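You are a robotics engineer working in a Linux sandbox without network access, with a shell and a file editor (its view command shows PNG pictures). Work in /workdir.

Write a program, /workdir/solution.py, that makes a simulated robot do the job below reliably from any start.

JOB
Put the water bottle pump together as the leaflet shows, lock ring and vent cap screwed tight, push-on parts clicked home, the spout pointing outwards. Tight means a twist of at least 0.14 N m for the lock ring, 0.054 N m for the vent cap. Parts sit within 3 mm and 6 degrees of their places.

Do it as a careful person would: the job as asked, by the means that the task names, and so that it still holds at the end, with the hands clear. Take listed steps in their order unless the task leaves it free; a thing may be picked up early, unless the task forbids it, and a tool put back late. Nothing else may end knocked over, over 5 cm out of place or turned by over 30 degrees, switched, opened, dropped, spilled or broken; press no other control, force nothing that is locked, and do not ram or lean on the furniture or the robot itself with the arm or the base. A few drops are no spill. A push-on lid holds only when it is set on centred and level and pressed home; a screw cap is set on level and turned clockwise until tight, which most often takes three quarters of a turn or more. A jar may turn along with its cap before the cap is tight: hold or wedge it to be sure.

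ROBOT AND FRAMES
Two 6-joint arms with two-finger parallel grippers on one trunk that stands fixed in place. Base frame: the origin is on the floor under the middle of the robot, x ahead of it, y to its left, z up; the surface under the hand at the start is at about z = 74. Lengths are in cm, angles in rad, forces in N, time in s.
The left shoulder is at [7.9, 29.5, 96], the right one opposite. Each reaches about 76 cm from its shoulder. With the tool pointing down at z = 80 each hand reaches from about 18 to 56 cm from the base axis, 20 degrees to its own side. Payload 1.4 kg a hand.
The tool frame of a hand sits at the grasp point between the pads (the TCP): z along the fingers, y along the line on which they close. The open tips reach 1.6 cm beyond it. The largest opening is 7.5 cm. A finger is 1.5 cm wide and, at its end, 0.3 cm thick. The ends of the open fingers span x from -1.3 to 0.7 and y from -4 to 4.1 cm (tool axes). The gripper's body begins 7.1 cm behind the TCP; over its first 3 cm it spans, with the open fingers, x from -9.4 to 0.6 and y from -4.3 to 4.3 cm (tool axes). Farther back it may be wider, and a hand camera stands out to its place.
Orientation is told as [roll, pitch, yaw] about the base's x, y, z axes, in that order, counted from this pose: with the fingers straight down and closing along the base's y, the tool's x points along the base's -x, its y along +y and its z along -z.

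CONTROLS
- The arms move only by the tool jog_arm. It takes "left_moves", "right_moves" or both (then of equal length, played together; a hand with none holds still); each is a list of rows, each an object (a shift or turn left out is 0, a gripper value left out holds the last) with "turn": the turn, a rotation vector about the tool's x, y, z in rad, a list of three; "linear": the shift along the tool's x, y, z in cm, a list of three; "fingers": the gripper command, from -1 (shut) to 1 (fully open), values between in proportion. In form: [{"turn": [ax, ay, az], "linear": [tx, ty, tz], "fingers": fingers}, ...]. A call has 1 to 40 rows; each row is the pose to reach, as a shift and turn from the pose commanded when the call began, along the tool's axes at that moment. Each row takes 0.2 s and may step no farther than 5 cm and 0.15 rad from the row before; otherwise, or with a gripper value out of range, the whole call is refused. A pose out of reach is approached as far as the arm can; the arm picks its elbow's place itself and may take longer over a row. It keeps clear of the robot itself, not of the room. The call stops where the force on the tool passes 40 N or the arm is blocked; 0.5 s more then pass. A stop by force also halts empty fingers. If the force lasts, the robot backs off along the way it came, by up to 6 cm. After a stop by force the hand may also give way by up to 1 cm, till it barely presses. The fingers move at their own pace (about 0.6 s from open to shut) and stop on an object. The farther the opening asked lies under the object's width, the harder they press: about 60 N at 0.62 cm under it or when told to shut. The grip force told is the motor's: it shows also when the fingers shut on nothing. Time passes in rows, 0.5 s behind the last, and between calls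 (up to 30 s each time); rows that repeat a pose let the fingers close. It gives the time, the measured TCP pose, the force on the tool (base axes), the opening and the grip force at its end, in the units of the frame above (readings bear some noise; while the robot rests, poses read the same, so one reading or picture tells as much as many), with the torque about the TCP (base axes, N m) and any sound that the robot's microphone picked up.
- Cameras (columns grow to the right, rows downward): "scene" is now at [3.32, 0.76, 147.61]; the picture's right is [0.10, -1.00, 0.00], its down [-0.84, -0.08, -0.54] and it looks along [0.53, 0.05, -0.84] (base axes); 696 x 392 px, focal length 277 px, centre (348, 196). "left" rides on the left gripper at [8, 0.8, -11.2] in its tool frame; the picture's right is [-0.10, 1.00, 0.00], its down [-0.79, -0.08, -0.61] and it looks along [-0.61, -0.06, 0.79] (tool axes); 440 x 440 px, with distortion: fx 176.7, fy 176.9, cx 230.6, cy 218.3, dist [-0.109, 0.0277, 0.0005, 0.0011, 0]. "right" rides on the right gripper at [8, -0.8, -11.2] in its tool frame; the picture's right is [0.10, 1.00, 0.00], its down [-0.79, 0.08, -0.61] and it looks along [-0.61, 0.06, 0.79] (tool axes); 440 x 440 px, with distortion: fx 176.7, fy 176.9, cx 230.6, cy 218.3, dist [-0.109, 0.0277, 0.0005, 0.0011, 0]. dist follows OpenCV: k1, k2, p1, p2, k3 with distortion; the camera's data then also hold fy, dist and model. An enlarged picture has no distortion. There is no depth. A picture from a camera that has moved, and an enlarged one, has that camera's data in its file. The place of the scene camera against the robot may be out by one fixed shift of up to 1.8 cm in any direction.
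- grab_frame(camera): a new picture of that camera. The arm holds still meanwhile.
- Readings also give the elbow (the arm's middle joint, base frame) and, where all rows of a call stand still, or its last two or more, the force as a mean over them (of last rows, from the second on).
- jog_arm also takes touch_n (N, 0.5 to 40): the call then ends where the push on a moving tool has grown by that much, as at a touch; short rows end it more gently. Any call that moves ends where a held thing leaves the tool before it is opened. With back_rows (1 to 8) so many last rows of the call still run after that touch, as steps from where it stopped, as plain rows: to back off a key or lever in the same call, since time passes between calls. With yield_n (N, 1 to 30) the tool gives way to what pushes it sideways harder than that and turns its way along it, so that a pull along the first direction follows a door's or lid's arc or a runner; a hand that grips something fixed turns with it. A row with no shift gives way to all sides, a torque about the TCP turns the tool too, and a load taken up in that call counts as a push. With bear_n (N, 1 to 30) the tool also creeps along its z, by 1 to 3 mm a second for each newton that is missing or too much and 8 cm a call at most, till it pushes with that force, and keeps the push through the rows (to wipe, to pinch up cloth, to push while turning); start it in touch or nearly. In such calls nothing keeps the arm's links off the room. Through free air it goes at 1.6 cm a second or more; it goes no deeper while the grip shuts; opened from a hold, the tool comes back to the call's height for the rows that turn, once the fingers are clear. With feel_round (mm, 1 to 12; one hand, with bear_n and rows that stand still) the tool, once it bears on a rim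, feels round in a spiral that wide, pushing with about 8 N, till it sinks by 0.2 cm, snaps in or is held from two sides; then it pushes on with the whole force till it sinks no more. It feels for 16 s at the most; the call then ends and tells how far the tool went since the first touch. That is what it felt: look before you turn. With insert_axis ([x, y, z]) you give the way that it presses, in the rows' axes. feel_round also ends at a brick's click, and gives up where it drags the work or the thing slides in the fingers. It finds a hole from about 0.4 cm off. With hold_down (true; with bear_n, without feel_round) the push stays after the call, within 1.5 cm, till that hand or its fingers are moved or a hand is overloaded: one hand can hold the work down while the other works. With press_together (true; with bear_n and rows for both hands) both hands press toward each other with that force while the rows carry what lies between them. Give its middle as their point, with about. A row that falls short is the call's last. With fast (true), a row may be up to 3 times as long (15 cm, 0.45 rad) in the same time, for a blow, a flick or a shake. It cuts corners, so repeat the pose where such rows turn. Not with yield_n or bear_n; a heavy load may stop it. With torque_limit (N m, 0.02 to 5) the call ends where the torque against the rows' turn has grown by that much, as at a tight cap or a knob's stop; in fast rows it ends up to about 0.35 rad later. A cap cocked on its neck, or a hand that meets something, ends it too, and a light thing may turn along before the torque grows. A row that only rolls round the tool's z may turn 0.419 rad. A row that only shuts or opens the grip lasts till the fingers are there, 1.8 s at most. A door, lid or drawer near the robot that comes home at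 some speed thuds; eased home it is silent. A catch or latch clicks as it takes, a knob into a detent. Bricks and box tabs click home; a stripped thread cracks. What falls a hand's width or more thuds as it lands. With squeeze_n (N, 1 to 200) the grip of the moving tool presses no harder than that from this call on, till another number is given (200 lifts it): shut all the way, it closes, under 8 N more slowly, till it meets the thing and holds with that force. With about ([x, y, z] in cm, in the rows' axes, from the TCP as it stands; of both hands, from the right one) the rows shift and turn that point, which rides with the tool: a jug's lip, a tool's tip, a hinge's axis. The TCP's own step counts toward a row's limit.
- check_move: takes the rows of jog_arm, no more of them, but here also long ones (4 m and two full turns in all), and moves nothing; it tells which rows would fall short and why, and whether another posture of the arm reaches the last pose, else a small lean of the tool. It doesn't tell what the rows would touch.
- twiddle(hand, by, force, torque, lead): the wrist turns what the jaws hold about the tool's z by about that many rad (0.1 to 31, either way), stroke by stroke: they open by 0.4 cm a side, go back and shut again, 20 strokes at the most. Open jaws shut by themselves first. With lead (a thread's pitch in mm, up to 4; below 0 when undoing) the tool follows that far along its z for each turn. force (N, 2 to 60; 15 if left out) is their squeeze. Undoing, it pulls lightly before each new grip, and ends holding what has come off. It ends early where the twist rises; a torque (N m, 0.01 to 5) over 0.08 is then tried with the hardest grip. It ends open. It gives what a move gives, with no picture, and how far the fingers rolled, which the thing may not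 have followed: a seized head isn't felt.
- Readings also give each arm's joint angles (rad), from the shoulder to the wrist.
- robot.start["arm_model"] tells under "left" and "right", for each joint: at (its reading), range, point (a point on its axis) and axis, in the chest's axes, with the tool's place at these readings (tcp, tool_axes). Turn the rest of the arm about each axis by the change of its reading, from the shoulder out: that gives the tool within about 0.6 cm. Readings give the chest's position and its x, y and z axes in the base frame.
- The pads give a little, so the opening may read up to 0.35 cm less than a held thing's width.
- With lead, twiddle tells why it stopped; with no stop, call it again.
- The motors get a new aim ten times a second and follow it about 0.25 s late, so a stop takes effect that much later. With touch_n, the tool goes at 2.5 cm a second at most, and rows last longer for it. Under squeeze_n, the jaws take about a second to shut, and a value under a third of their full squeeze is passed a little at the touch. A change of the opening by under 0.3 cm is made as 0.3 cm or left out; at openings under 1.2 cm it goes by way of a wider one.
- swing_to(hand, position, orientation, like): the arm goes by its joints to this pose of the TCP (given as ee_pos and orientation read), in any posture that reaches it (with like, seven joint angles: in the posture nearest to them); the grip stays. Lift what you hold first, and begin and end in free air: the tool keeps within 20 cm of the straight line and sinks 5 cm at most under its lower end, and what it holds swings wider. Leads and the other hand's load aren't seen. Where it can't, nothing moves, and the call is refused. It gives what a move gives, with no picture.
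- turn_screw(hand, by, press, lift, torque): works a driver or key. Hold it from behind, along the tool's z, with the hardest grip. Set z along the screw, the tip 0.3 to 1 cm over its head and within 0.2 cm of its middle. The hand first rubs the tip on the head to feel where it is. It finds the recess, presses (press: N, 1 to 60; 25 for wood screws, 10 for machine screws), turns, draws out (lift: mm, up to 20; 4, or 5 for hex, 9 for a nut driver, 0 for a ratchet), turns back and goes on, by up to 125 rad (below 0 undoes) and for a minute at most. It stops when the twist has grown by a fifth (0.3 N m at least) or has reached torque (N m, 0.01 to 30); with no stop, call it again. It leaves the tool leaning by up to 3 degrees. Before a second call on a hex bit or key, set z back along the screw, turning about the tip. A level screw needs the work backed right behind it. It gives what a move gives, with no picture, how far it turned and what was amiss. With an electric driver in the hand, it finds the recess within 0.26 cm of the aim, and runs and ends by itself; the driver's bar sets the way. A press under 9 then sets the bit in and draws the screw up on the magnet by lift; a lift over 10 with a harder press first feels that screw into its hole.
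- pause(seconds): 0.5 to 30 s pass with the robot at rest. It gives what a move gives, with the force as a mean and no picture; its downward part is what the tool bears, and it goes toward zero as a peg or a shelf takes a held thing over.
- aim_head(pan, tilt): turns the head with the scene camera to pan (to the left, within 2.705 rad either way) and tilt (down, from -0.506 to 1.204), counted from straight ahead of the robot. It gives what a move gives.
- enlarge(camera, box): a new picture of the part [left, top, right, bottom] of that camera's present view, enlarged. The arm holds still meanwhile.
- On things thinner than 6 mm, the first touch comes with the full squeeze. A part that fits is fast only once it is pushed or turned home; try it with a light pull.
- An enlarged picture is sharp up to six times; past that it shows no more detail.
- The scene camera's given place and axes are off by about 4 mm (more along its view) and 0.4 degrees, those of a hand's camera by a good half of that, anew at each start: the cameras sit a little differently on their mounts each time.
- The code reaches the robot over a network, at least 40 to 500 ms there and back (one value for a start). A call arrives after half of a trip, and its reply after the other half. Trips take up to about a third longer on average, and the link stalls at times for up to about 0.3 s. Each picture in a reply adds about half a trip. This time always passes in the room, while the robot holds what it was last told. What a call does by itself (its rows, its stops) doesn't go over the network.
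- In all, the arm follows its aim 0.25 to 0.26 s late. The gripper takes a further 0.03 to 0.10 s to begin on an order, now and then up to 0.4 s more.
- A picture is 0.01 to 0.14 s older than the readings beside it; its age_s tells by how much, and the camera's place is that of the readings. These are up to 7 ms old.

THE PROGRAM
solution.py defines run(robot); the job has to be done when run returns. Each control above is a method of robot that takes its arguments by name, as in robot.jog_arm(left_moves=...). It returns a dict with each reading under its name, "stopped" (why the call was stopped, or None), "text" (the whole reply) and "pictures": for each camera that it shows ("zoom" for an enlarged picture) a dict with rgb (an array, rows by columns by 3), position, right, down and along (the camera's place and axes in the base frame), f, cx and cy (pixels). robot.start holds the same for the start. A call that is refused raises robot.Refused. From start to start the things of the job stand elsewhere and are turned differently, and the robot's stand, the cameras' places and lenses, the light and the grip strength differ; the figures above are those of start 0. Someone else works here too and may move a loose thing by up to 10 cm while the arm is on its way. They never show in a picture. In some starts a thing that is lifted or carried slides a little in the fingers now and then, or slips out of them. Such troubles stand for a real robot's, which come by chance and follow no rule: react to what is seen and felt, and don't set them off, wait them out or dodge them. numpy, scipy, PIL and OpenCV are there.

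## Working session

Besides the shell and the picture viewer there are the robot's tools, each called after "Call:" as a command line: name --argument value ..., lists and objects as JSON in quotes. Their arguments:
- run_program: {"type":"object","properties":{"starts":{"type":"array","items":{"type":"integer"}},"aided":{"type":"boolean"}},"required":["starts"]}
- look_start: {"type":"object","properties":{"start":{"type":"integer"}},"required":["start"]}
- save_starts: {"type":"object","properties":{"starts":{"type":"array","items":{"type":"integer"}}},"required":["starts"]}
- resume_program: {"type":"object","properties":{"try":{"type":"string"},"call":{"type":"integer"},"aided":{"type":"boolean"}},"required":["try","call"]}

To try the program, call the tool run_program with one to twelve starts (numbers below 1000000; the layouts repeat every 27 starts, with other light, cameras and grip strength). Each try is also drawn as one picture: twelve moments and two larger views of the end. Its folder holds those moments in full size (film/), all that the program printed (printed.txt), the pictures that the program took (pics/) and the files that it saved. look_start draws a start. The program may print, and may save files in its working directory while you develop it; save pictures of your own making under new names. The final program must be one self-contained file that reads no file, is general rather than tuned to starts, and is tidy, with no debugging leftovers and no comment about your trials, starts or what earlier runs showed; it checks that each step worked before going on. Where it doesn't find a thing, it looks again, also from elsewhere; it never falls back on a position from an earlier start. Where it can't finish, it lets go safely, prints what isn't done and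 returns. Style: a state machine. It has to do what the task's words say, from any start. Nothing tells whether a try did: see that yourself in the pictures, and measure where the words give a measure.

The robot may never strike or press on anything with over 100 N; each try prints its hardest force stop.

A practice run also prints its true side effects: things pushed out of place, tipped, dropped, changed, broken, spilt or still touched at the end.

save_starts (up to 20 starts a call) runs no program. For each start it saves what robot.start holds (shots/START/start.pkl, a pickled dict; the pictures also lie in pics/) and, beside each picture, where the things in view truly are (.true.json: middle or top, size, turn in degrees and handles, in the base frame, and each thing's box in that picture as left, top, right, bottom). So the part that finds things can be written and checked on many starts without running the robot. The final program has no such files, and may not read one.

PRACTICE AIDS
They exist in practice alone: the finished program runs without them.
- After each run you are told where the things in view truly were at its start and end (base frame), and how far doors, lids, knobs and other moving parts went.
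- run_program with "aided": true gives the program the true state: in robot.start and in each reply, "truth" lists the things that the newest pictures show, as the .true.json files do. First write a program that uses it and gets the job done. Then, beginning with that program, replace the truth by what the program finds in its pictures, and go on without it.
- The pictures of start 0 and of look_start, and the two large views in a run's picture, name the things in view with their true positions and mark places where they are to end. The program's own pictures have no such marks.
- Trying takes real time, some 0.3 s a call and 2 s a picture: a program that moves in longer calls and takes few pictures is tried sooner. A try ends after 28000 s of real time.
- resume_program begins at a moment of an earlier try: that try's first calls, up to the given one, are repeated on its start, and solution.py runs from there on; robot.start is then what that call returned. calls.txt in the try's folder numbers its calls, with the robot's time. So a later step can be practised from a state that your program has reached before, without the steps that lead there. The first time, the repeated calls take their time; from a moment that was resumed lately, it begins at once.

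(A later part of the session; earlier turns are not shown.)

```bash
cd /workdir; cat src/m_job.py exp/dev.py
```

```text
# ---------------------------------------------------------------- the job

PATIENCE = 45       # states gone through for one part before giving up


class Job(Fitter):
    """The state machine: each state does one thing and returns the next state.

    wake -> survey -> fetch -> fit -> check [-> tighten] -> advance -> survey ... -> finish
    A check that fails leads to mend, a setback anywhere to recover, and too many of them to give_up."""

    def __init__(self, robot):
        super().__init__(robot)
        self.troubles = (Setback, robot.Refused, ValueError)
        self.todo, self.uncalibrated = list(STEPS), list(self.arms)
        self.worker, self.visits, self.mendings = None, 0, 0

    @property
    def part(self):
        return self.parts[self.todo[0]]

    def work(self, state):
        while state is not None:
            self.visits += 1
            try:
                state = state() if self.visits <= PATIENCE else self.give_up()
            except self.troubles as trouble:
                print(f"{state.__name__}: {trouble}")
                self.whim = min(self.whim + 0.7, 3.0)
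                state = self.recover

    def wake(self):
        """Clears the view, finds the parts and learns the arms' errors."""
        for arm in self.arms:
            arm.follow([arm.home], OPENING)
        self.sight.find()
        self.uncalibrated = [arm for arm in self.uncalibrated if not self.calibrate(arm)]
        return self.survey

    def survey(self):
        """Checks where things are, and searches for the pump and the next part if they have gone."""
        for arm in self.arms:
            self.park(arm)
        self.sight.find()
        for part in (self.body, self.dish if self.part.parent is self.dish else self.part):
            if not part.known and not self.seek(part):
                raise Setback(f"the {part.kind.name} is nowhere to be seen")
        if self.uncalibrated and self.whim > 0:
            self.calibrate(self.uncalibrated.pop())
            return self.survey
        return self.fetch

    def fetch(self):
        """Gets the pump to a place where the step can be done, and the part into the hand that does it."""
        workers = self.station(self.part.kind)
        if workers and self.part.parent is self.body:
            self.worker = workers[0]
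            return self.check
        self.worker = workers and self.bring(self.part, workers)
        return self.fit if self.worker else self.survey

    def fit(self):
        self.set_on(self.worker)
        return self.check

    def check(self):
        """Looks whether the part sits in its place."""
        part, kind = self.part, self.part.kind
        seen = self.inspect(self.worker, part)
        beside, above, tilt = self.off_seat(part)
        if kind in PUSH_ON and self.link.clicked:
            if kind is SPOUT and seen and tilt > 0.07:
                self.point_outwards(self.worker, part)
                return self.check
            return self.advance
        if kind.thread and self.turned > 1:
            return self.tighten
        if not seen:
            part.forget()
            raise Lost(part)
        if beside > 0.28 or tilt > 0.09 or not -0.4 < above < kind.thread + 0.28:
            return self.mend
        if kind.thread:
            return self.tighten
        return self.mend if kind in PUSH_ON and self.mendings < 2 else self.advance

    def tighten(self):
        """Screws the part until it resists; without that sign, it has to look seated after plenty of turns."""
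        part = self.part
        resisted = self.screw(self.worker, part)
        self.withdraw(self.worker)
        self.body.loosen(variance(0.4, 0.4, 0, 0, 0, 0.06))
        part.loosen(variance(0, 0, 0.3, 0, 0, 0))
        seen = self.look_at_both(self.worker, part)
        above = self.off_seat(part)[1] if seen else 0.0
        if above < 0.65 * part.kind.thread + 0.05 and (resisted or (seen and self.turned > 2 * THREAD_TURN)):
            return self.advance
        self.mendings += 1
        return self.tighten if self.mendings < 6 else self.give_up

    def mend(self):
        """Presses a part that stands proud, and takes one that is out of place up again."""
        part, kind = self.part, self.part.kind
        beside, above, tilt = self.off_seat(part)
        self.mendings += 1
        if self.mendings % 4 == 0:
            part.forget()
            raise Lost(part)
        if kind is SEAL and above > 0.9:
            self.centre(self.worker, part)
            return self.check
        if kind is SEAL or (kind in (*PUSH_ON, BELLOWS) and beside < 0.3 and tilt < 0.09 and self.mendings % 4 < 3):
            self.press(self.worker, part)
            return self.check
        self.withdraw(self.worker)
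        self.let_go()
        self.worker = self.bring(part, [self.worker])
        return self.fit if self.worker else self.survey

    def advance(self):
        """Counts the part as fitted, and clears the hands."""
        part = self.part
        if part.kind not in (BELLOWS, SPOUT):
            part.attach(part.kind.seat, self.body, variance([0.03] * 3, [0.01] * 3))
        self.body.fitted.append(part)
        self.todo.pop(0)
        self.link.clicked, self.turned, self.visits, self.mendings, self.whim = False, 0.0, 0, 0, 0.0
        self.withdraw(self.worker)
        self.park(self.worker)
        self.let_go()
        return self.survey if self.todo else self.finish

    def recover(self):
        """Gets both hands clear and empty."""
        if self.sight.table is None:
            return self.wake
        for arm in self.arms:
            part = arm.load
            if part is not None and part.upright and self.body.known and part is not self.body:
                beside, above, _ = self.off_seat(part)
                if beside < 0.5 and above < part.kind.entry - 0.3:
                    self.leave(arm)
        for arm in sorted(self.arms, key=lambda arm: -arm.pose[2, 3]):
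            if arm is not self.holder:
                self.withdraw(arm)
        self.let_go()
        for arm in sorted(self.arms, key=lambda arm: arm.load is not None):
            if arm.load is not None:
                self.sight.find()
                self.put_away(arm)
            self.park(arm)
        return self.survey if self.todo else self.finish

    def finish(self):
        for arm in self.arms:
            self.park(arm)
        print("The pump is put together.")

    def give_up(self):
        try:
            self.recover()
        except self.troubles as trouble:
            print(f"give_up: {trouble}")
        print("Not done: " + (", ".join(kind.name for kind in self.todo) or "clearing the hands"))


def run(robot):
    job = Job(robot)
    job.work(job.wake)


import pickle,time,traceback,os,builtins
np.set_printoptions(precision=2,suppress=True,linewidth=200)
LIMIT=1800
KEEP=False
REAL=3300
TROUBLES=4
class Dev:
    def __init__(s): s.f=open('log.txt','w'); s.n=0; s.k=0; s.t=0; s.truth={}; s.rec=[]; s.t0=time.time(); s.made=0; s.job=None
D=None
def log(*a): D.f.write('[%d %.0f] '%(D.n,D.t)+' '.join(str(x) for x in a)+'\n'); D.f.flush()
class TooLong(BaseException): pass
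_call=Link.call
def call(self,name,**k):
    D.made+=1
    if D.made>LIMIT or time.time()-D.t0>REAL: raise TooLong()
    r=_call(self,name,**k); D.n+=1; D.t=r.get('time_s',D.t)
    for t in r.get('truth') or []: D.truth[t['name']]=t
    if 'left_ee_pos' in r:
        D.rec.append((D.n,name,{a:b for a,b in k.items() if not a.endswith('moves')},{a:b for a,b in r.items() if a not in('pictures','truth')},[(a.aim.copy(),a.q.copy(),a.pose) for a in self.arms]))
        extra=[l for l in r['text'].split('\n') if l.strip() and not l.startswith(('time_s','left_','right_','left joints','right joints','chest','head pan','truth','stops so far'))]
        if r['stopped'] or extra: log('   REPLY',name,r['stopped'],' | '.join(extra)[:300])
    return r
Link.call=call
_standing=standing
def standing(*a):
    if time.time()-D.t0>REAL: raise TooLong()
    return _standing(*a)
def overlay(view,things,screens,label,size=260):
    im=(255*(view.rgb[:,:,::-1]/255.)**.75).astype(np.uint8); L=Outline(view,things,screens)
    u=np.vstack([view.project(things[0][1][:3,3])[None],L.pixels]); c=(u.min(0)+u.max(0))/2; w=max((u.max(0)-u.min(0)).max()/2*1.15+10,50)
    s=size/(2*w)*(1 if view.camera.side=='scene' else -1); M=np.array([[s,0,size/2-s*c[0]],[0,s,size/2-s*c[1]]])
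    im=cv2.warpAffine(im,M,(size,size),flags=cv2.INTER_CUBIC if abs(s)>1 else cv2.INTER_AREA)
    for p in L.pixels@M[:,:2].T+M[:,2]: cv2.circle(im,tuple((p*16).round().astype(int).tolist()),6,(0,255,0),-1,cv2.LINE_AA,4)
    cv2.putText(im,label,(3,12),0,.42,(0,255,255),1,cv2.LINE_AA); os.makedirs('ov',exist_ok=True); cv2.imwrite('ov/%03d.jpg'%D.k,im)
_fit=Sight.fit
def fit_(self,view,part,reach=0.):
    f=_fit(self,view,part,reach); D.k+=1; d=gap(f.T,part.pose); D.fit=f
    log('  fit#%d'%D.k,view.camera.side[0],part.kind.name,'%.2f'%f.score,f.count,d[:3],np.degrees(d[3:]).round(1))
    overlay(view,[(s,f.T@a) for s,a in part.shapes()],self.screens(view.camera,part),'%d %s %s %.2f'%(D.k,view.camera.side[0],part.kind.name,f.score))
    if KEEP or f.score<.55:
        v={k:x for k,x in view.__dict__.items() if k not in('camera','planes','directed')}
        pickle.dump((v,view.camera.side,part.kind.name,part.pose,f.T,[(k.name,a) for k,a in part.members()],[(a.pose,a.width) for a in self.link.arms]),open('ov/%03d.pkl'%D.k,'wb'))
    return f
Sight.fit=fit_
def show(x): return x.kind.name if isinstance(x,Part) else x.side if isinstance(x,(Arm,Head)) else '%s %.2f'%(x.arm.side,x.slant) if isinstance(x,Grasp) else x.name if isinstance(x,Kind) else '%.2f'%x if isinstance(x,float) else str(x) if isinstance(x,(bool,np.bool_)) else ' '.join(map(show,x)) if isinstance(x,(list,tuple)) and len(x)<4 else ''
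def traced(cls,*names,after=False):
    for name in names:
        def wrap_(fn,name):
            def g(self,*a,**k):
                if not after: log(' '+name,*map(show,a))
                r=fn(self,*a,**k)
                if after: log(' '+name,*map(show,a),'->',show(r))
                return r
            g.__name__=name
            return g
        setattr(cls,name,wrap_(getattr(cls,name),name))
traced(Job,'take','put_down','move','hold','let_go','land','hook','hand_over','push','leave','press','seek','put_away','point_outwards','centre','engage')
_lower=Job.lower
def lower_(self,arm,place,h):
    _lower(self,arm,place,h); log(' lowered to %.2f: beside %.2f above %.2f tilt %.3f'%(h,*self.off_seat(arm.load)),'F',arm.wrench[:3].round())
Job.lower=lower_
_push=Job.push
def push_(self,arm,*a):
    _push(self,arm,*a)
    if arm.load: log(' pushed: beside %.2f above %.2f tilt %.3f'%self.off_seat(arm.load))
Job.push=push_
traced(Job,'station','inspect','calibrate',after=True)
traced(Sight,'search','calibrate_lens',after=True)
_stroke=Job.stroke
def stroke_(self,*a,**k):
    r=_stroke(self,*a,**k); log(' stroke %.2f@%.1f'%(r,self.turned)); return r
Job.stroke=stroke_
_tinted=Sight.tinted
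def tinted_(self,*a):
    r=_tinted(self,*a)
    if not r: log('  NOT TINTED')
    return r
Sight.tinted=tinted_
def miss_of(arm,T,point):
    return np.r_[apply(arm.pose@inv(T),point)-point,np.degrees(gap(arm.pose,T)[3:])]
_hover=Arm.hover
def hover_(self,T,point,*a,**k):
    n=D.n; r=_hover(self,T,point,*a,**k); q,m=self.nearest(T,point,np.arange(6)==1,np.ones(6))
    log('  hover',self.side[0],D.n-n,'calls; miss',m[:3],np.degrees(m[3:]).round(1),'up %.0f'%(1000*(q[1]-self.q[1])),'lag',((self.aim-self.q)*1000).round().astype(int)); return r
Arm.hover=hover_
_desc=Arm.descend
def desc_(self,T,point,*a,**k):
    r=_desc(self,T,point,*a,**k); log('  descend',miss_of(self,T,point),'F',self.wrench.round()); return r
Arm.descend=desc_
def checkpoint(job,name):
    r,tr=job.link.robot,job.troubles; job.link.robot=job.troubles=None
    class P(pickle.Pickler):
        def persistent_id(s,o): return o.name if isinstance(o,Kind) else ('cls',o.__name__) if isinstance(o,type) and globals().get(o.__name__) is o else None
    os.makedirs('cp',exist_ok=True); tb=job.sight.table
    if tb is not None: cells=tb.cells; tb.cells=cells.astype(np.float32); tb.wall_distance=tb.wall_distance.astype(np.float32)
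    with open('cp/%s.pkl'%name,'wb') as f: P(f).dump((job,D.n))
    if tb is not None: tb.cells=cells
    job.link.robot,job.troubles=r,tr
def restore(robot,path):
    kinds={k.name:k for k in (BODY,DISH,*STEPS)}
    class U(pickle.Unpickler):
        def persistent_load(s,i): return kinds[i] if isinstance(i,str) else globals()[i[1]]
    job,D.n=U(open(path,'rb')).load(); job.link.robot=robot; job.troubles=(Setback,getattr(robot,'Refused',Setback),ValueError); return job
def state_(name):
    fn=getattr(Job,name)
    def g(self):
        if name in('survey','fetch','fit','check','tighten','mend','recover'): checkpoint(self,'%d_%s'%(D.n,name))
        log('STATE',name,self.todo[0].name if self.todo else '','real %.0f'%(time.time()-D.t0))
        try: r=fn(self)
        except Exception as e:
            log('TROUBLE',repr(e),' < '.join(f.name for f in traceback.extract_tb(e.__traceback__)[::-1] if f.name!='g')[:150])
            if not isinstance(e,Setback): log(traceback.format_exc())
            D.troubles=getattr(D,'troubles',[])+[self.todo[0].name if self.todo else '']
            if D.troubles.count(D.troubles[-1])>TROUBLES: raise TooLong()
            raise
        if name in('check','tighten') and self.part.known: log(' off seat %.2f %.2f %.3f'%self.off_seat(self.part),'clicked',self.link.clicked)
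        if name=='wake': log(' parts',[(p.kind.name.split()[-1],p.middle[:2].round().astype(int).tolist() if p.known else None) for p in self.parts.values()])
        return r
    g.__name__=name; setattr(Job,name,g)
for _n in 'wake survey fetch fit check tighten mend advance recover finish give_up'.split(): state_(_n)
def dev_run(robot,fn):
    global D
    D=Dev()
    for t in robot.start.get('truth') or []: D.truth[t['name']]=t
    try: fn(robot)
    except BaseException: log(traceback.format_exc()); print('EXC',traceback.format_exc()[-300:])
    pickle.dump(D.rec,open('rec.pkl','wb')); log('real %.0f s'%(time.time()-D.t0))
_run=run
def main(robot): _run(robot)
def run(robot): dev_run(robot,main)
```

```bash
cd /workdir; cat src/i_plan.py src/k_bench.py
```

```text
# ---------------------------------------------------------------- planning

class Room:
    """What one arm has to keep clear of, as things stand."""

    def __init__(self, sight, arm, leave_out, other):
        self.arm, self.table = arm, sight.table
        about = [p for p in sight.parts if p.loose and p not in leave_out and p.parent not in leave_out]
        self.columns = np.vstack([self.table.strangers, *(part.columns() for part in about)])
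        self.other = other

    def distance(self, beads):
        """The least distance from these spheres to the things on the table."""
        beads = beads[beads[:, 2] - beads[:, 3] < TABLE + Table.TALL + 3]
        if not len(beads):
            return 9.0
        wall = np.maximum(self.table.from_walls(beads), beads[:, 2] - TABLE - Table.TALL) - beads[:, 3]
        aside = cdist(beads[:, :2], self.columns[:, :2]) - self.columns[:, 2]
        over = beads[:, 2:3] - self.columns[:, 3]
        d = np.hypot(np.maximum(aside, 0), np.maximum(over, 0)) + np.minimum(np.maximum(aside, over), 0)
        return min(wall.min() + 0.5, (d - beads[:, 3:]).min(initial=9.0))

    def clearance(self, q, width=None, carried=None, low=False):
        """The arm's least distance from anything. With low, the fingers may come down to the table."""
        beads = self.arm.beads(q, width)
        if carried is not None:
            beads = np.vstack([np.c_[apply(self.arm.pose_at(q), carried), np.full(len(carried), 0.1)], beads])
        height = (beads[:, 2] - beads[:, 3] - TABLE)[-BULKY_BEADS if low else 0:].min()
        near = self.other[self.other[:, 3] > 1] if abs(self.other[0, 1] - beads[0, 1]) > 25 else self.other
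        own, others = (b[:, 3] + 0.8 * (b[:, 3] > 1.7) for b in (beads, near))      # more room round the bulky parts
        partner = (cdist(beads[:, :3], near[:, :3]) - own[:, None] - others).min()
        trunk = (np.hypot(np.maximum(beads[:, 0] - 11, 0), np.maximum(abs(beads[:, 1]) - 16, 0)) - beads[:, 3]).min()
        return min(self.distance(beads), height, partner, trunk)

    def along(self, path, to_beat, **how):
        """The least clearance on the way through these joint angles, as far as it stays over to_beat."""
        least = np.inf
        for a, b in zip(path, path[1:]):
            count = 1 + int((abs(b - a) * (50, 50, 40, 25, 18, 12)).max() / 2)
            for i in range(count):
                least = min(least, self.clearance(a + (b - a) * (i + 1) / count, **how))
                if least <= to_beat:
                    return least
        return least

    def route(self, goal, width, carried):
        """Joint angles that lead to the goal well clear of everything."""
        arm, how = self.arm, dict(width=width, carried=carried)
        enough = min(2.5, self.clearance(arm.q, **how) - 0.2, self.clearance(goal, **how) - 0.2)

        def raised(q, by):
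            return np.clip(q + by * np.array([0, -1, 0.1, 0.6, 0, 0]), arm.chain.low + 0.06, arm.chain.high - 0.06)

        def drawn_in(q, by):
            return q + by * (np.r_[q[0], arm.home[1:]] - q)

        vias = [[]] + [[raised(arm.q, by), raised(goal, by)] for by in (0.1, 0.2, 0.35)]
        vias += [[raised(arm.q, a), drawn_in(raised(arm.q, a), b), drawn_in(raised(goal, a), b), raised(goal, a)]
                 for a in (0.03, 0.15, 0.3) for b in (0.5, 1.0)]
        vias += [[drawn_in(raised(arm.q + share * (goal - arm.q), a), b) for share in shares]
                 for shares in ((0.3, 0.7), (0.15, 0.85), (0.3,), (0.5,), (0.7,), (0.15, 0.5), (0.5, 0.85))
                 for a, b in ((0, 0.5), (0.2, 0), (0.15, 0.5), (0, 0.9), (0.4, 0.3))]
        best = (-np.inf, None)
        for via in vias:
            best = max(best, (self.along([arm.q, *via, goal], best[0], **how), [*via, goal]), key=lambda b: b[0])
            if best[0] >= enough:
                break
        if best[0] < min(0.5, enough - 0.5):
            raise Setback(f"no clear way for the {arm.side} arm")
        return best[1]


class Grasp:
    """A way to take a part that rests at some pose: the arm, the tool's pose in the part's frame, and the widths."""

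    def __init__(self, arm, rest, T, width, top, slant=0.0, play=1.8):
        self.arm, self.rest, self.tool, self.width, self.slant = arm, rest, inv(rest) @ T, width, slant
        self.opening = min(width + play, OPENING)
        self.rise = max(top + 2.2 - apply(T, TIP * EZ)[2], 3.5)

    def above(self, T):
        """Where the hand waits before it goes down to T."""
        return drawn_up(T, self.rise)


def drawn_up(T, height):
    """A tool pose moved up, and back along the fingers if they lean."""
    return pose(T[:3, 3] + height * (EZ - 0.6 * T[:3, 2] * (1, 1, 0)), T[:3, :3])


def tip_at(place, R):
    """The tool pose with these axes whose fingertips' lowest point is at place."""
    return pose(place - R @ (0.1 - 0.6 * np.clip(R[2, 0] / 0.55, -1, 1), 0, TIP), R)


def from_above(kind, yaw=np.pi, slant=0.0):
    """The tool's pose in the frame of an upright part that it holds."""
    return tip_at((kind.hold - TIP) * EZ, tool_axes(yaw, slant or kind.lean))


def grasps(arm, part, T):
    """The ways in which the arm might take the part when it rests at pose T."""
    kind, top = part.kind, apply(T, part.skin())[:, 2].max()
    ahead = azimuth(T[:3, 3] - arm.chain.points[0])
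    if abs(T[2, 2]) > 0.9:
        taken, raised = (RING, RING.seat[2, 3]) if part.bears(RING) else (kind, 0.0)
        foot = pose(np.r_[T[:2, 3], apply(T, kind.skin)[:, 2].min() + raised])
        for lean in (0, 0.2, 0.4, 0.6, 0.78):
            turns = np.arange(-1.8, 1.9, 0.3) if lean < 0.3 else np.arange(-0.9, 1, 0.3)
            for yaw in [azimuth(-T[:3, 0])] if kind is SPOUT else ahead + turns:
                if not part.bears(PIPE) or kind.allows(yaw - azimuth(T[:3, 0])):
                    yield Grasp(arm, T, foot @ from_above(taken, yaw, lean), taken.width, top, lean, taken.play)
        return
    axis = unit(T[:3, 0 if kind is SPOUT else 2] * (1, 1, 0))
    for sense in (1, -1):
        spot, width = {SPOUT: (TUBE + (3.55 - 0.35 * sense) * EX, 1.0), PIPE: ((0, 0, 0.75), 1.91)}.get(
            kind, ((0, 0, min(kind.height / 2, 2.3)), kind.width))
        centre = apply(T, spot)
        for lean in (0, 0.2, -0.2, 0.45, 0.75):
            for roll in (0, 0.25, -0.25, 0.5, -0.5):
                R = rot(axis * roll) @ tool_axes(azimuth(sense * axis), lean)
                depth = min(0.7, (centre[2] - TABLE - 0.17 - abs(R[2, 1]) * (width / 2 + 1.1)) / np.cos(roll))
                if depth > 0.05:
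                    place = centre - depth * rot(axis * roll) @ EZ
                    yield Grasp(arm, T, tip_at(place, R), width, top, np.hypot(lean, 2 * roll))


def standing(room, grasp, T, spare=0.0):
    """How well the arm can go down to tool pose T and up again: the clearance, or None if it can't."""
    down, up = room.arm.joints_for(T, 0.1 + spare), room.arm.joints_for(grasp.above(T), 0.08 + spare)
    if down is None or up is None:
        return None
    clear = min(room.clearance(q, grasp.opening, low=True) for q in (down, (down + up) / 2, up))
    if clear < 0.5 + 3 * min(spare, 0):
        return None
    return min(clear, 2.5, 8 * room.arm.chain.room(down), 6 * room.arm.chain.bend(down) - 1.1)


def sweep(room, centre, lean, middle, leeway, width):
    """The tool yaws, from the largest down, over which the hand can turn round an upright part at centre."""
    def free(yaw):
        q = room.arm.joints_for(tip_at(centre, tool_axes(yaw, lean)), 0.15)
        return q is not None and room.clearance(q, width) > 1.0

    yaws = middle + np.linspace(leeway, -leeway, 1 + int(np.ceil(leeway / 0.05)))
    labels, count = ndimage.label([free(yaw) for yaw in yaws])
    return max((yaws[labels == i + 1] for i in range(count)), key=len, default=[])


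# ---------------------------------------------------------------- arranging things
# The pump is light. For screwing, and for work on one of its arms, the other hand holds it by an arm.

RING_LEAN = -0.4        # the hand that turns the lock ring leans away from the holding one


class Bench(Hands):
    """Decides where things are put, and gets a part into the hand that fits it."""

    def free_spots(self, part):
        """Places on the table, each with its distance from the nearest other thing, edge or wall."""
        table = self.sight.table
        spots = np.array([(x, y, TABLE) for x in np.arange(22, 62, 2.0) for y in np.arange(-40, 41, 2.0)])
        columns = self.room(self.arms[0], [part]).columns
        clear = (cdist(spots[:, :2], columns[:, :2]) - columns[:, 2]).min(1, initial=20.0)
        return spots, np.min([clear, table.inside(spots) - 1, table.from_walls(spots) - 3, 44 - abs(spots[:, 1])], axis=0)

    def staging(self, part, taker):
        """Free places (cost, spot) from which that arm can take the part easily."""
        spots, clear = self.free_spots(part)
        clear -= part.kind.radius
        reach = np.linalg.norm((spots - taker.chain.points[0])[:, :2], axis=1)
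        pump = 20.0 if part is self.body or not self.body.known else np.linalg.norm(spots - self.body.middle, axis=1)
        cost = np.maximum(abs(reach - 37) - 5, 0) / 4 + np.maximum(5 - clear, 0) + np.maximum(19 - pump, 0) / 3
        usable = np.flatnonzero((clear > 1.5) & (reach > 25) & (reach < 49) & (pump > 9))
        return [(cost[i], spots[i]) for i in usable]

    def midway(self, part):
        """Other free places (cost, spot, no turn), the best being those that both arms get at."""
        spots, clear = self.free_spots(part)
        clear -= part.kind.radius
        reach = np.max([np.linalg.norm((spots - arm.chain.points[0])[:, :2], axis=1) for arm in self.arms], axis=0)
        cost = np.maximum(reach - 48, 0) / 4 + np.maximum(6 - clear, 0)
        usable = np.flatnonzero((clear > 1.5) & (np.linalg.norm((spots - part.middle)[:, :2], axis=1) > 6))
        return [(cost[i], spots[i], None) for i in usable]

    def placing(self, grasp, part, places, useful=None, T=None):
        """The cost and pose of the best place (cost, spot, turn or None) at which the grasp can set the part down.

        The turn counts from T, by default the way in which the part rested."""
        arm, T = grasp.arm, set_down(part.kind, grasp.rest) if T is None else T
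        room, best, tried = self.room(arm, [part, self.dish if part.kind is BALL else part], True), (np.inf, None), 0
        for cost, spot, given in sorted(places, key=lambda place: place[0]):
            if cost >= best[0] or tried > (12 if best[1] is not None else 150):
                break
            if norm(spot - arm.chain.points[0]) > 72:
                continue
            ahead = azimuth(spot - arm.chain.points[0]) - tool_yaw(T @ grasp.tool)
            for turn in [ahead + t for t in (0, 0.6, -0.6, 1.2, -1.2)] if given is None else [given]:
                R = rot(turn * EZ)
                place = pose(spot + R @ (T[:3, 3] - (*apply(T, part.kind.middle)[:2], TABLE)), R @ T[:3, :3])
                if arm.joints_for(grasp.above(place @ grasp.tool), 0.08) is not None:
                    tried += 1
                    clear = standing(room, grasp, place @ grasp.tool)
                    if clear is not None and cost + 2.5 - clear < best[0] and (useful is None or useful(place)):
                        best = (cost + 2.5 - clear, place)
        return None if best[1] is None else best

    def move(self, part, places, useful=None):
        """Carries a part to one of these places. Tells if there was a way."""
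        grasp, place = self.choose_grasp(part, lambda grasp: self.placing(grasp, part, places, useful))
        if grasp is not None:
            self.pick(part, grasp)
            self.put_down(grasp.arm, place)
        return grasp is not None

    def put_away(self, arm):
        """Sets down what the hand holds, where it came from if that is still free."""
        part, grasp = arm.load, arm.grasp
        origin = apply(grasp.rest, part.kind.middle)
        origin[2] = TABLE + (min(grasp.rest[2, 3] - TABLE, DISH_FLOOR) if part.kind is BALL else 0)
        found = self.placing(grasp, part, [(-3, origin, 0.0)] + [(*place, None) for place in self.staging(part, arm)])
        if found is None:
            raise Setback(f"nowhere to put the {part.kind.name}")
        self.put_down(arm, found[1])

    # ------------------------------------------------------------ where the pump has to stand

    def room_then(self, arm, kind):
        """The arm's room by the time that this kind of part is fitted."""
        return self.room(arm, [self.parts[k] for k in (BODY, *STEPS[:STEPS.index(kind) + 1])], alone=True)

    def holding(self, helper, kind, at):
        """The grasp by which the helper holds the pump, standing at that pose, for work on this kind of part."""
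        T = tip_at(4.6 * kind.brace * EX, tool_axes(np.pi * (kind.brace > 0), 0.76))
        return Grasp(helper, at, at @ T, 1.76 if kind.brace > 0 else CAP.width, TABLE + 6.5)

    def work_room(self, worker, kind, at, screwing=False):
        """The worker's room with the pump at that pose; None if it has to be held and can't be."""
        room = self.room_then(worker, kind)
        if kind.brace and (screwing or kind is not RING):
            grasp = self.holding(self.partner(worker), kind, at)
            q = grasp.arm.joints_for(at @ grasp.tool)
            if q is None:
                return None
            room.other = grasp.arm.beads(q, grasp.opening)
        return room

    def approaches(self, room, kind, tool, at, spare=0.0):
        """The cost and the part's seated pose for each way in which the arm, holding it so, can fit it."""
        for turn in np.arange(24) * np.pi / 12 if kind.round else [0]:
            place = kind.seat @ pose(R=rot(turn * EZ))
            if kind.allows(tool_yaw(place @ tool)):
                down, up = (room.arm.joints_for(lifted(at @ place, h) @ tool, 0.1 + spare) for h in (0, kind.entry + 4.5))
                bend = 0 if down is None or up is None else room.arm.chain.bend(down)
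                if bend > 0.6 + 2 * spare:
                    clear = min(2.5, *(room.clearance(q, kind.width + 1.5) for q in (down, up)))
                    if clear > 0.5 + 5 * spare:
                        awkward = 0.5 * abs(down[5]) + 3 * abs(down[4] - np.pi / 2) + 6 * max(0.9 - bend, 0)
                        yield 2.5 - clear + awkward, place

    def turning(self, worker, kind, at):
        """The worker's grasp in the middle of a stroke on the ring or cap, its lean and the strokes' yaws."""
        room, lean = self.work_room(worker, kind, at, screwing=True), RING_LEAN if kind is RING else kind.lean
        centre, yaw = apply(at @ kind.seat, (kind.hold - TIP) * EZ), azimuth(-at[:3, 0])
        yaws = [] if room is None else sweep(room, centre, lean, yaw, 0.55, min(kind.width + 1.8, OPENING))
        T = tip_at(centre + kind.thread * EZ, tool_axes(np.mean(yaws) if len(yaws) else yaw, lean))
        return Grasp(worker, at, T, kind.width, TABLE + PUMP_TOP), lean, yaws

    def can_work(self, worker, kind, at, spare=0.0):
        """Whether that arm can do this step with the pump standing at that pose."""
        if kind.brace:
            grasp, around = self.holding(self.partner(worker), kind, at), self.room_then(self.partner(worker), kind)
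            around.columns[:, 2] += 8 * spare
            if standing(around, grasp, at @ grasp.tool, spare) is None:
                return False
        if kind.thread:
            grasp, _, yaws = self.turning(worker, kind, at)
            if len(yaws) < 6 + 25 * spare or worker.joints_for(grasp.above(at @ grasp.tool), 0.05 + spare) is None:
                return False
        return any(self.approaches(self.work_room(worker, kind, at), kind, from_above(kind), at, spare))

    def stations(self, kinds, spare):
        """Places (cost, spot, turn) for the pump at which one arm can do all these steps."""
        spots, clear = self.free_spots(self.body)
        options, found, now = [], [], azimuth(self.body.pose[:3, 0])
        brace = sum(kind.brace for kind in kinds)
        for worker in self.arms:
            own, other = ((spots - arm.chain.points[0])[:, :2] for arm in (worker, self.partner(worker)))
            near, far = np.linalg.norm(own, axis=1), np.linalg.norm(other, axis=1)
            cost = np.maximum(11 - clear, 0) / 2 + np.maximum(abs(near - 38) - 4, 0) / 3
            cost += np.maximum(abs(far - 50) - 6, 0) / 3 if brace else np.maximum(far - 44, 0) / 10
            for i in np.flatnonzero((clear > 4.5) & (near > 25) & (near < 50) & (far < 68 if brace else True)):
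                yaw = azimuth(other[i]) + np.pi * (brace > 0)
                options += [(cost[i] + abs(t), worker, spots[i], yaw + t)
                            for t in (np.arange(-1.2, 1.3, 0.3) if brace else [now - yaw])]
        columns = self.room(self.arms[0], [self.body]).columns
        for cost, worker, spot, yaw in sorted(options, key=lambda option: option[0])[:2500]:
            at = pose(spot, rot(yaw * EZ))
            ends = apply(at, [OUTLET * EX, VENT * EX]) if brace else [spot]
            if (cdist(np.array(ends)[:, :2], columns[:, :2]) - columns[:, 2]).min(initial=9) > (2.5 if brace else 7.5):
                if all(self.can_work(worker, kind, at, spare) for kind in kinds[::-1]):
                    found.append((cost, apply(at, BODY.middle * (1, 1, 0)), yaw - now if brace else None))
            if len(found) >= 30:
                break
        return found

    def station(self, kind):
        """The arms that can do this step. If there is none, it moves the pump instead, for the steps to come too."""
        ahead = STEPS[STEPS.index(kind):STEPS.index(CAP) + 1] or STEPS[STEPS.index(kind):]
        needed = 2 if kind is BELLOWS else 1        # the pump isn't carried while the bellows is loose
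        workers = [arm for arm in self.arms
                   if all(self.can_work(arm, ahead[i], self.body.pose, 0.03 * i) for i in range(needed))]
        if workers:
            return workers
        halfway = []
        for count, spare in [(n, 0.1) for n in range(len(ahead), needed - 1, -1)] + [(needed, 0.04)]:
            places = self.stations(ahead[:count], spare)
            if places and self.move(self.body, places):
                return []
            halfway += [(cost, spot, wrap(turn) * share) for cost, spot, turn in places[:8] if turn is not None
                        for share in (0.5, 0.5 - np.pi / max(abs(wrap(turn)), 1))]
        if not self.move(self.body, halfway) and not self.move(self.body, self.midway(self.body)):
            raise Setback("no place for the pump")
        return []

    # ------------------------------------------------------------ bringing a part

    def meeting(self, giver, part, tool, spare=0.0):
        """The cost, the part's nearly upright pose in the air and the taker's grasp for handing the part over."""
        kind, taker, best = part.kind, self.partner(giver), (np.inf, None, None)
        if tool[0 if kind is SPOUT else 2, 0] > -0.6 - 4 * spare:       # the giver's hand has to be right side up
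            return None
        hand = from_above(kind) if kind is SPOUT else from_above(kind, azimuth(tool[:3, 2]))
        grasp = Grasp(taker, pose(TABLE * EZ), pose(TABLE * EZ) @ hand, kind.width, TABLE + kind.height)
        rooms = [self.room(arm, [part], alone=True) for arm in (giver, taker)]
        for tilt, z, lead in itertools.product((0.22, 0.35, 0.5), (84, 88, 91, 81), (0, 0.35, -0.35, 0.7, -0.7)):
            for x, y in itertools.product((36, 42, 31, 47, 26), (6, 13, 0, 19, -6, -12)):
                spot = np.array([x, taker.sign * y, z])
                yaw = azimuth(spot - giver.chain.points[0]) + lead
                T = pose(spot, rot(tilt * heading(yaw + np.pi / 2)) @ rot((yaw - azimuth(tool[:3, 2])) * EZ))
                q, back = (giver.joints_for(T @ tool @ pose(-d * EZ), 0.12 + spare) for d in (0, 5))
                if q is not None and back is not None and taker.joints_for(T @ hand, 0.12 + spare) is not None:
                    clear = min(rooms[0].clearance(j, 4.0, apply(inv(tool), kind.skin)) for j in (q, back))
                    if clear > 1.8 + 10 * spare and standing(rooms[1], grasp, T @ hand, 0.03 + spare) is not None:
                        cost = 3 * tilt + abs(z - 84) / 8 + abs(lead) / 2 + abs(taker.joints_for(T @ hand)[5]) / 2
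                        best = min(best, (cost, T, grasp), key=lambda b: b[0])
            if best[1] is not None:
                return best[0], best[1:]
        return None

    def hand_over(self, giver):
        """Turns what the hand holds upright, and lets the other hand take it from above."""
        part = giver.load
        self.sight.look(giver, part)
        plan = self.meeting(giver, part, inv(part.local))
        if plan is None:
            raise Setback(f"the {part.kind.name} can't be handed over as it is held")
        T, grasp = plan[1]
        self.travel(giver, giver.joints_for(T @ inv(part.local)))
        if not self.sight.look(giver, part) | self.sight.look(self.sight.head, part):
            raise Setback(f"the {part.kind.name} can't be seen in the hand")
        self.take(part, grasp)
        self.release(giver, 1.6)
        giver.slide_to(giver.pose @ pose(-5 * EZ))
        self.check_load(grasp.arm)
        self.park(giver)

    def tipping(self, grasp, part):
        """The cost and pose for setting a part down, with the hand leant the other way, so that it tips upwards."""
        T = grasp.rest @ grasp.tool
        for lean in (-0.78, -0.65, -0.5) if grasp.slant > 0.7 and abs(T[2, 1]) < 0.1 else ():
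            hand = pose(R=tool_axes(tool_yaw(T), lean))
            tipped = hand @ inv(grasp.tool)
            if tipped[2, 2] > grasp.rest[2, 2] + 0.6:
                lowest = min(apply(tipped, part.kind.skin)[:, 2].min(), -tip_at(0 * EZ, hand[:3, :3])[2, 3] - 0.1)
                places = [(*place, None) for place in self.staging(part, grasp.arm)]
                found = self.placing(grasp, part, places, T=lifted(tipped, TABLE - lowest))
                if found is not None:
                    return found
        return None

    def bring(self, part, workers):
        """Gets the part into the hand of one of these arms, which it returns, or else goes a step towards that."""
        kind, at = part.kind, self.body.pose
        rooms = {arm: self.work_room(arm, kind, at) for arm in (self.arms if kind is BALL else workers)}

        @per_grasp
        def fitting(grasp):
            if grasp.arm in rooms and grasp.slant < (1.0 if kind is BALL else 0.25):
                return min(self.approaches(rooms[grasp.arm], kind, grasp.tool, at), key=lambda a: a[0], default=None)
            return None

        @per_grasp
        def passing(grasp):
            plan = self.meeting(grasp.arm, part, grasp.tool, spare=0.05)
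            return plan and (plan[0] + 3 * (self.partner(grasp.arm) not in workers), plan[1])

        long = kind in (PIPE, SPOUT)
        cost = fitting if part.upright else passing if long else per_grasp(lambda grasp: self.tipping(grasp, part))
        grasp, plan = self.choose_grasp(part, cost)
        if grasp is None:
            targets = self.targets(part, part.pose, workers if part.upright else self.arms, cost)
            if not self.move(part, *targets) and not self.move(part, self.midway(part)):
                raise Setback(f"no way to bring the {kind.name}")
            return None
        self.pick(part, grasp)
        arm = grasp.arm
        if cost is fitting:
            return arm
        if cost is passing:
            self.hand_over(arm)
            arm = self.partner(arm)
            if arm in workers:
                return arm
            found = self.placing(arm.grasp, part, *self.targets(part, arm.grasp.rest, workers, fitting))
            plan = (found or self.placing(arm.grasp, part, self.midway(part)) or (None, None))[1]
        if plan is None:
            raise Setback(f"nowhere to put the {kind.name}")
        self.put_down(arm, plan)
        return None

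    def targets(self, part, rest, takers, cost):
        """Places for a part that rests so, and a test of whether one of these arms finds a useful grasp there."""
        kind, places, tested = part.kind, [], {}
        rooms = [self.room(arm, [part], alone=True) for arm in takers]
        standing_up = abs(rest[2, 2]) > 0.9
        plain = kind.round and standing_up

        def useful(T):
            key = (*T[:2, 3].round(), *(() if plain else T[:2, :3].round(1).flat))
            if key not in tested:
                tested[key] = any((standing(room, grasp, T @ grasp.tool, 0.05) or 0) > 1.2 and cost(grasp) is not None
                                  for room in rooms for grasp in grasps(room.arm, part, T))
            return tested[key]

        axis = azimuth(rest[:3, 0 if kind is SPOUT else 2]) + np.pi * (kind is SPOUT and standing_up or kind not in (PIPE, SPOUT))
        for arm in takers:
            for effort, spot in self.staging(part, arm):
                ahead = azimuth(spot - arm.chain.points[0])
                places += [(effort, spot, None)] if plain else [
                    (effort + abs(t) / 2, spot, ahead + t - axis) for t in (0, 0.7, -0.7, 1.3, -1.3)]
        return places, useful


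def per_grasp(cost):
    """Remembers a cost that depends only on the arm and on how it holds the part."""
    known = {}

    def remembered(grasp):
        key = (grasp.arm, *grasp.tool[:3].round(1).flat)
        if key not in known:
            known[key] = cost(grasp)
        return known[key]
    return remembered
```

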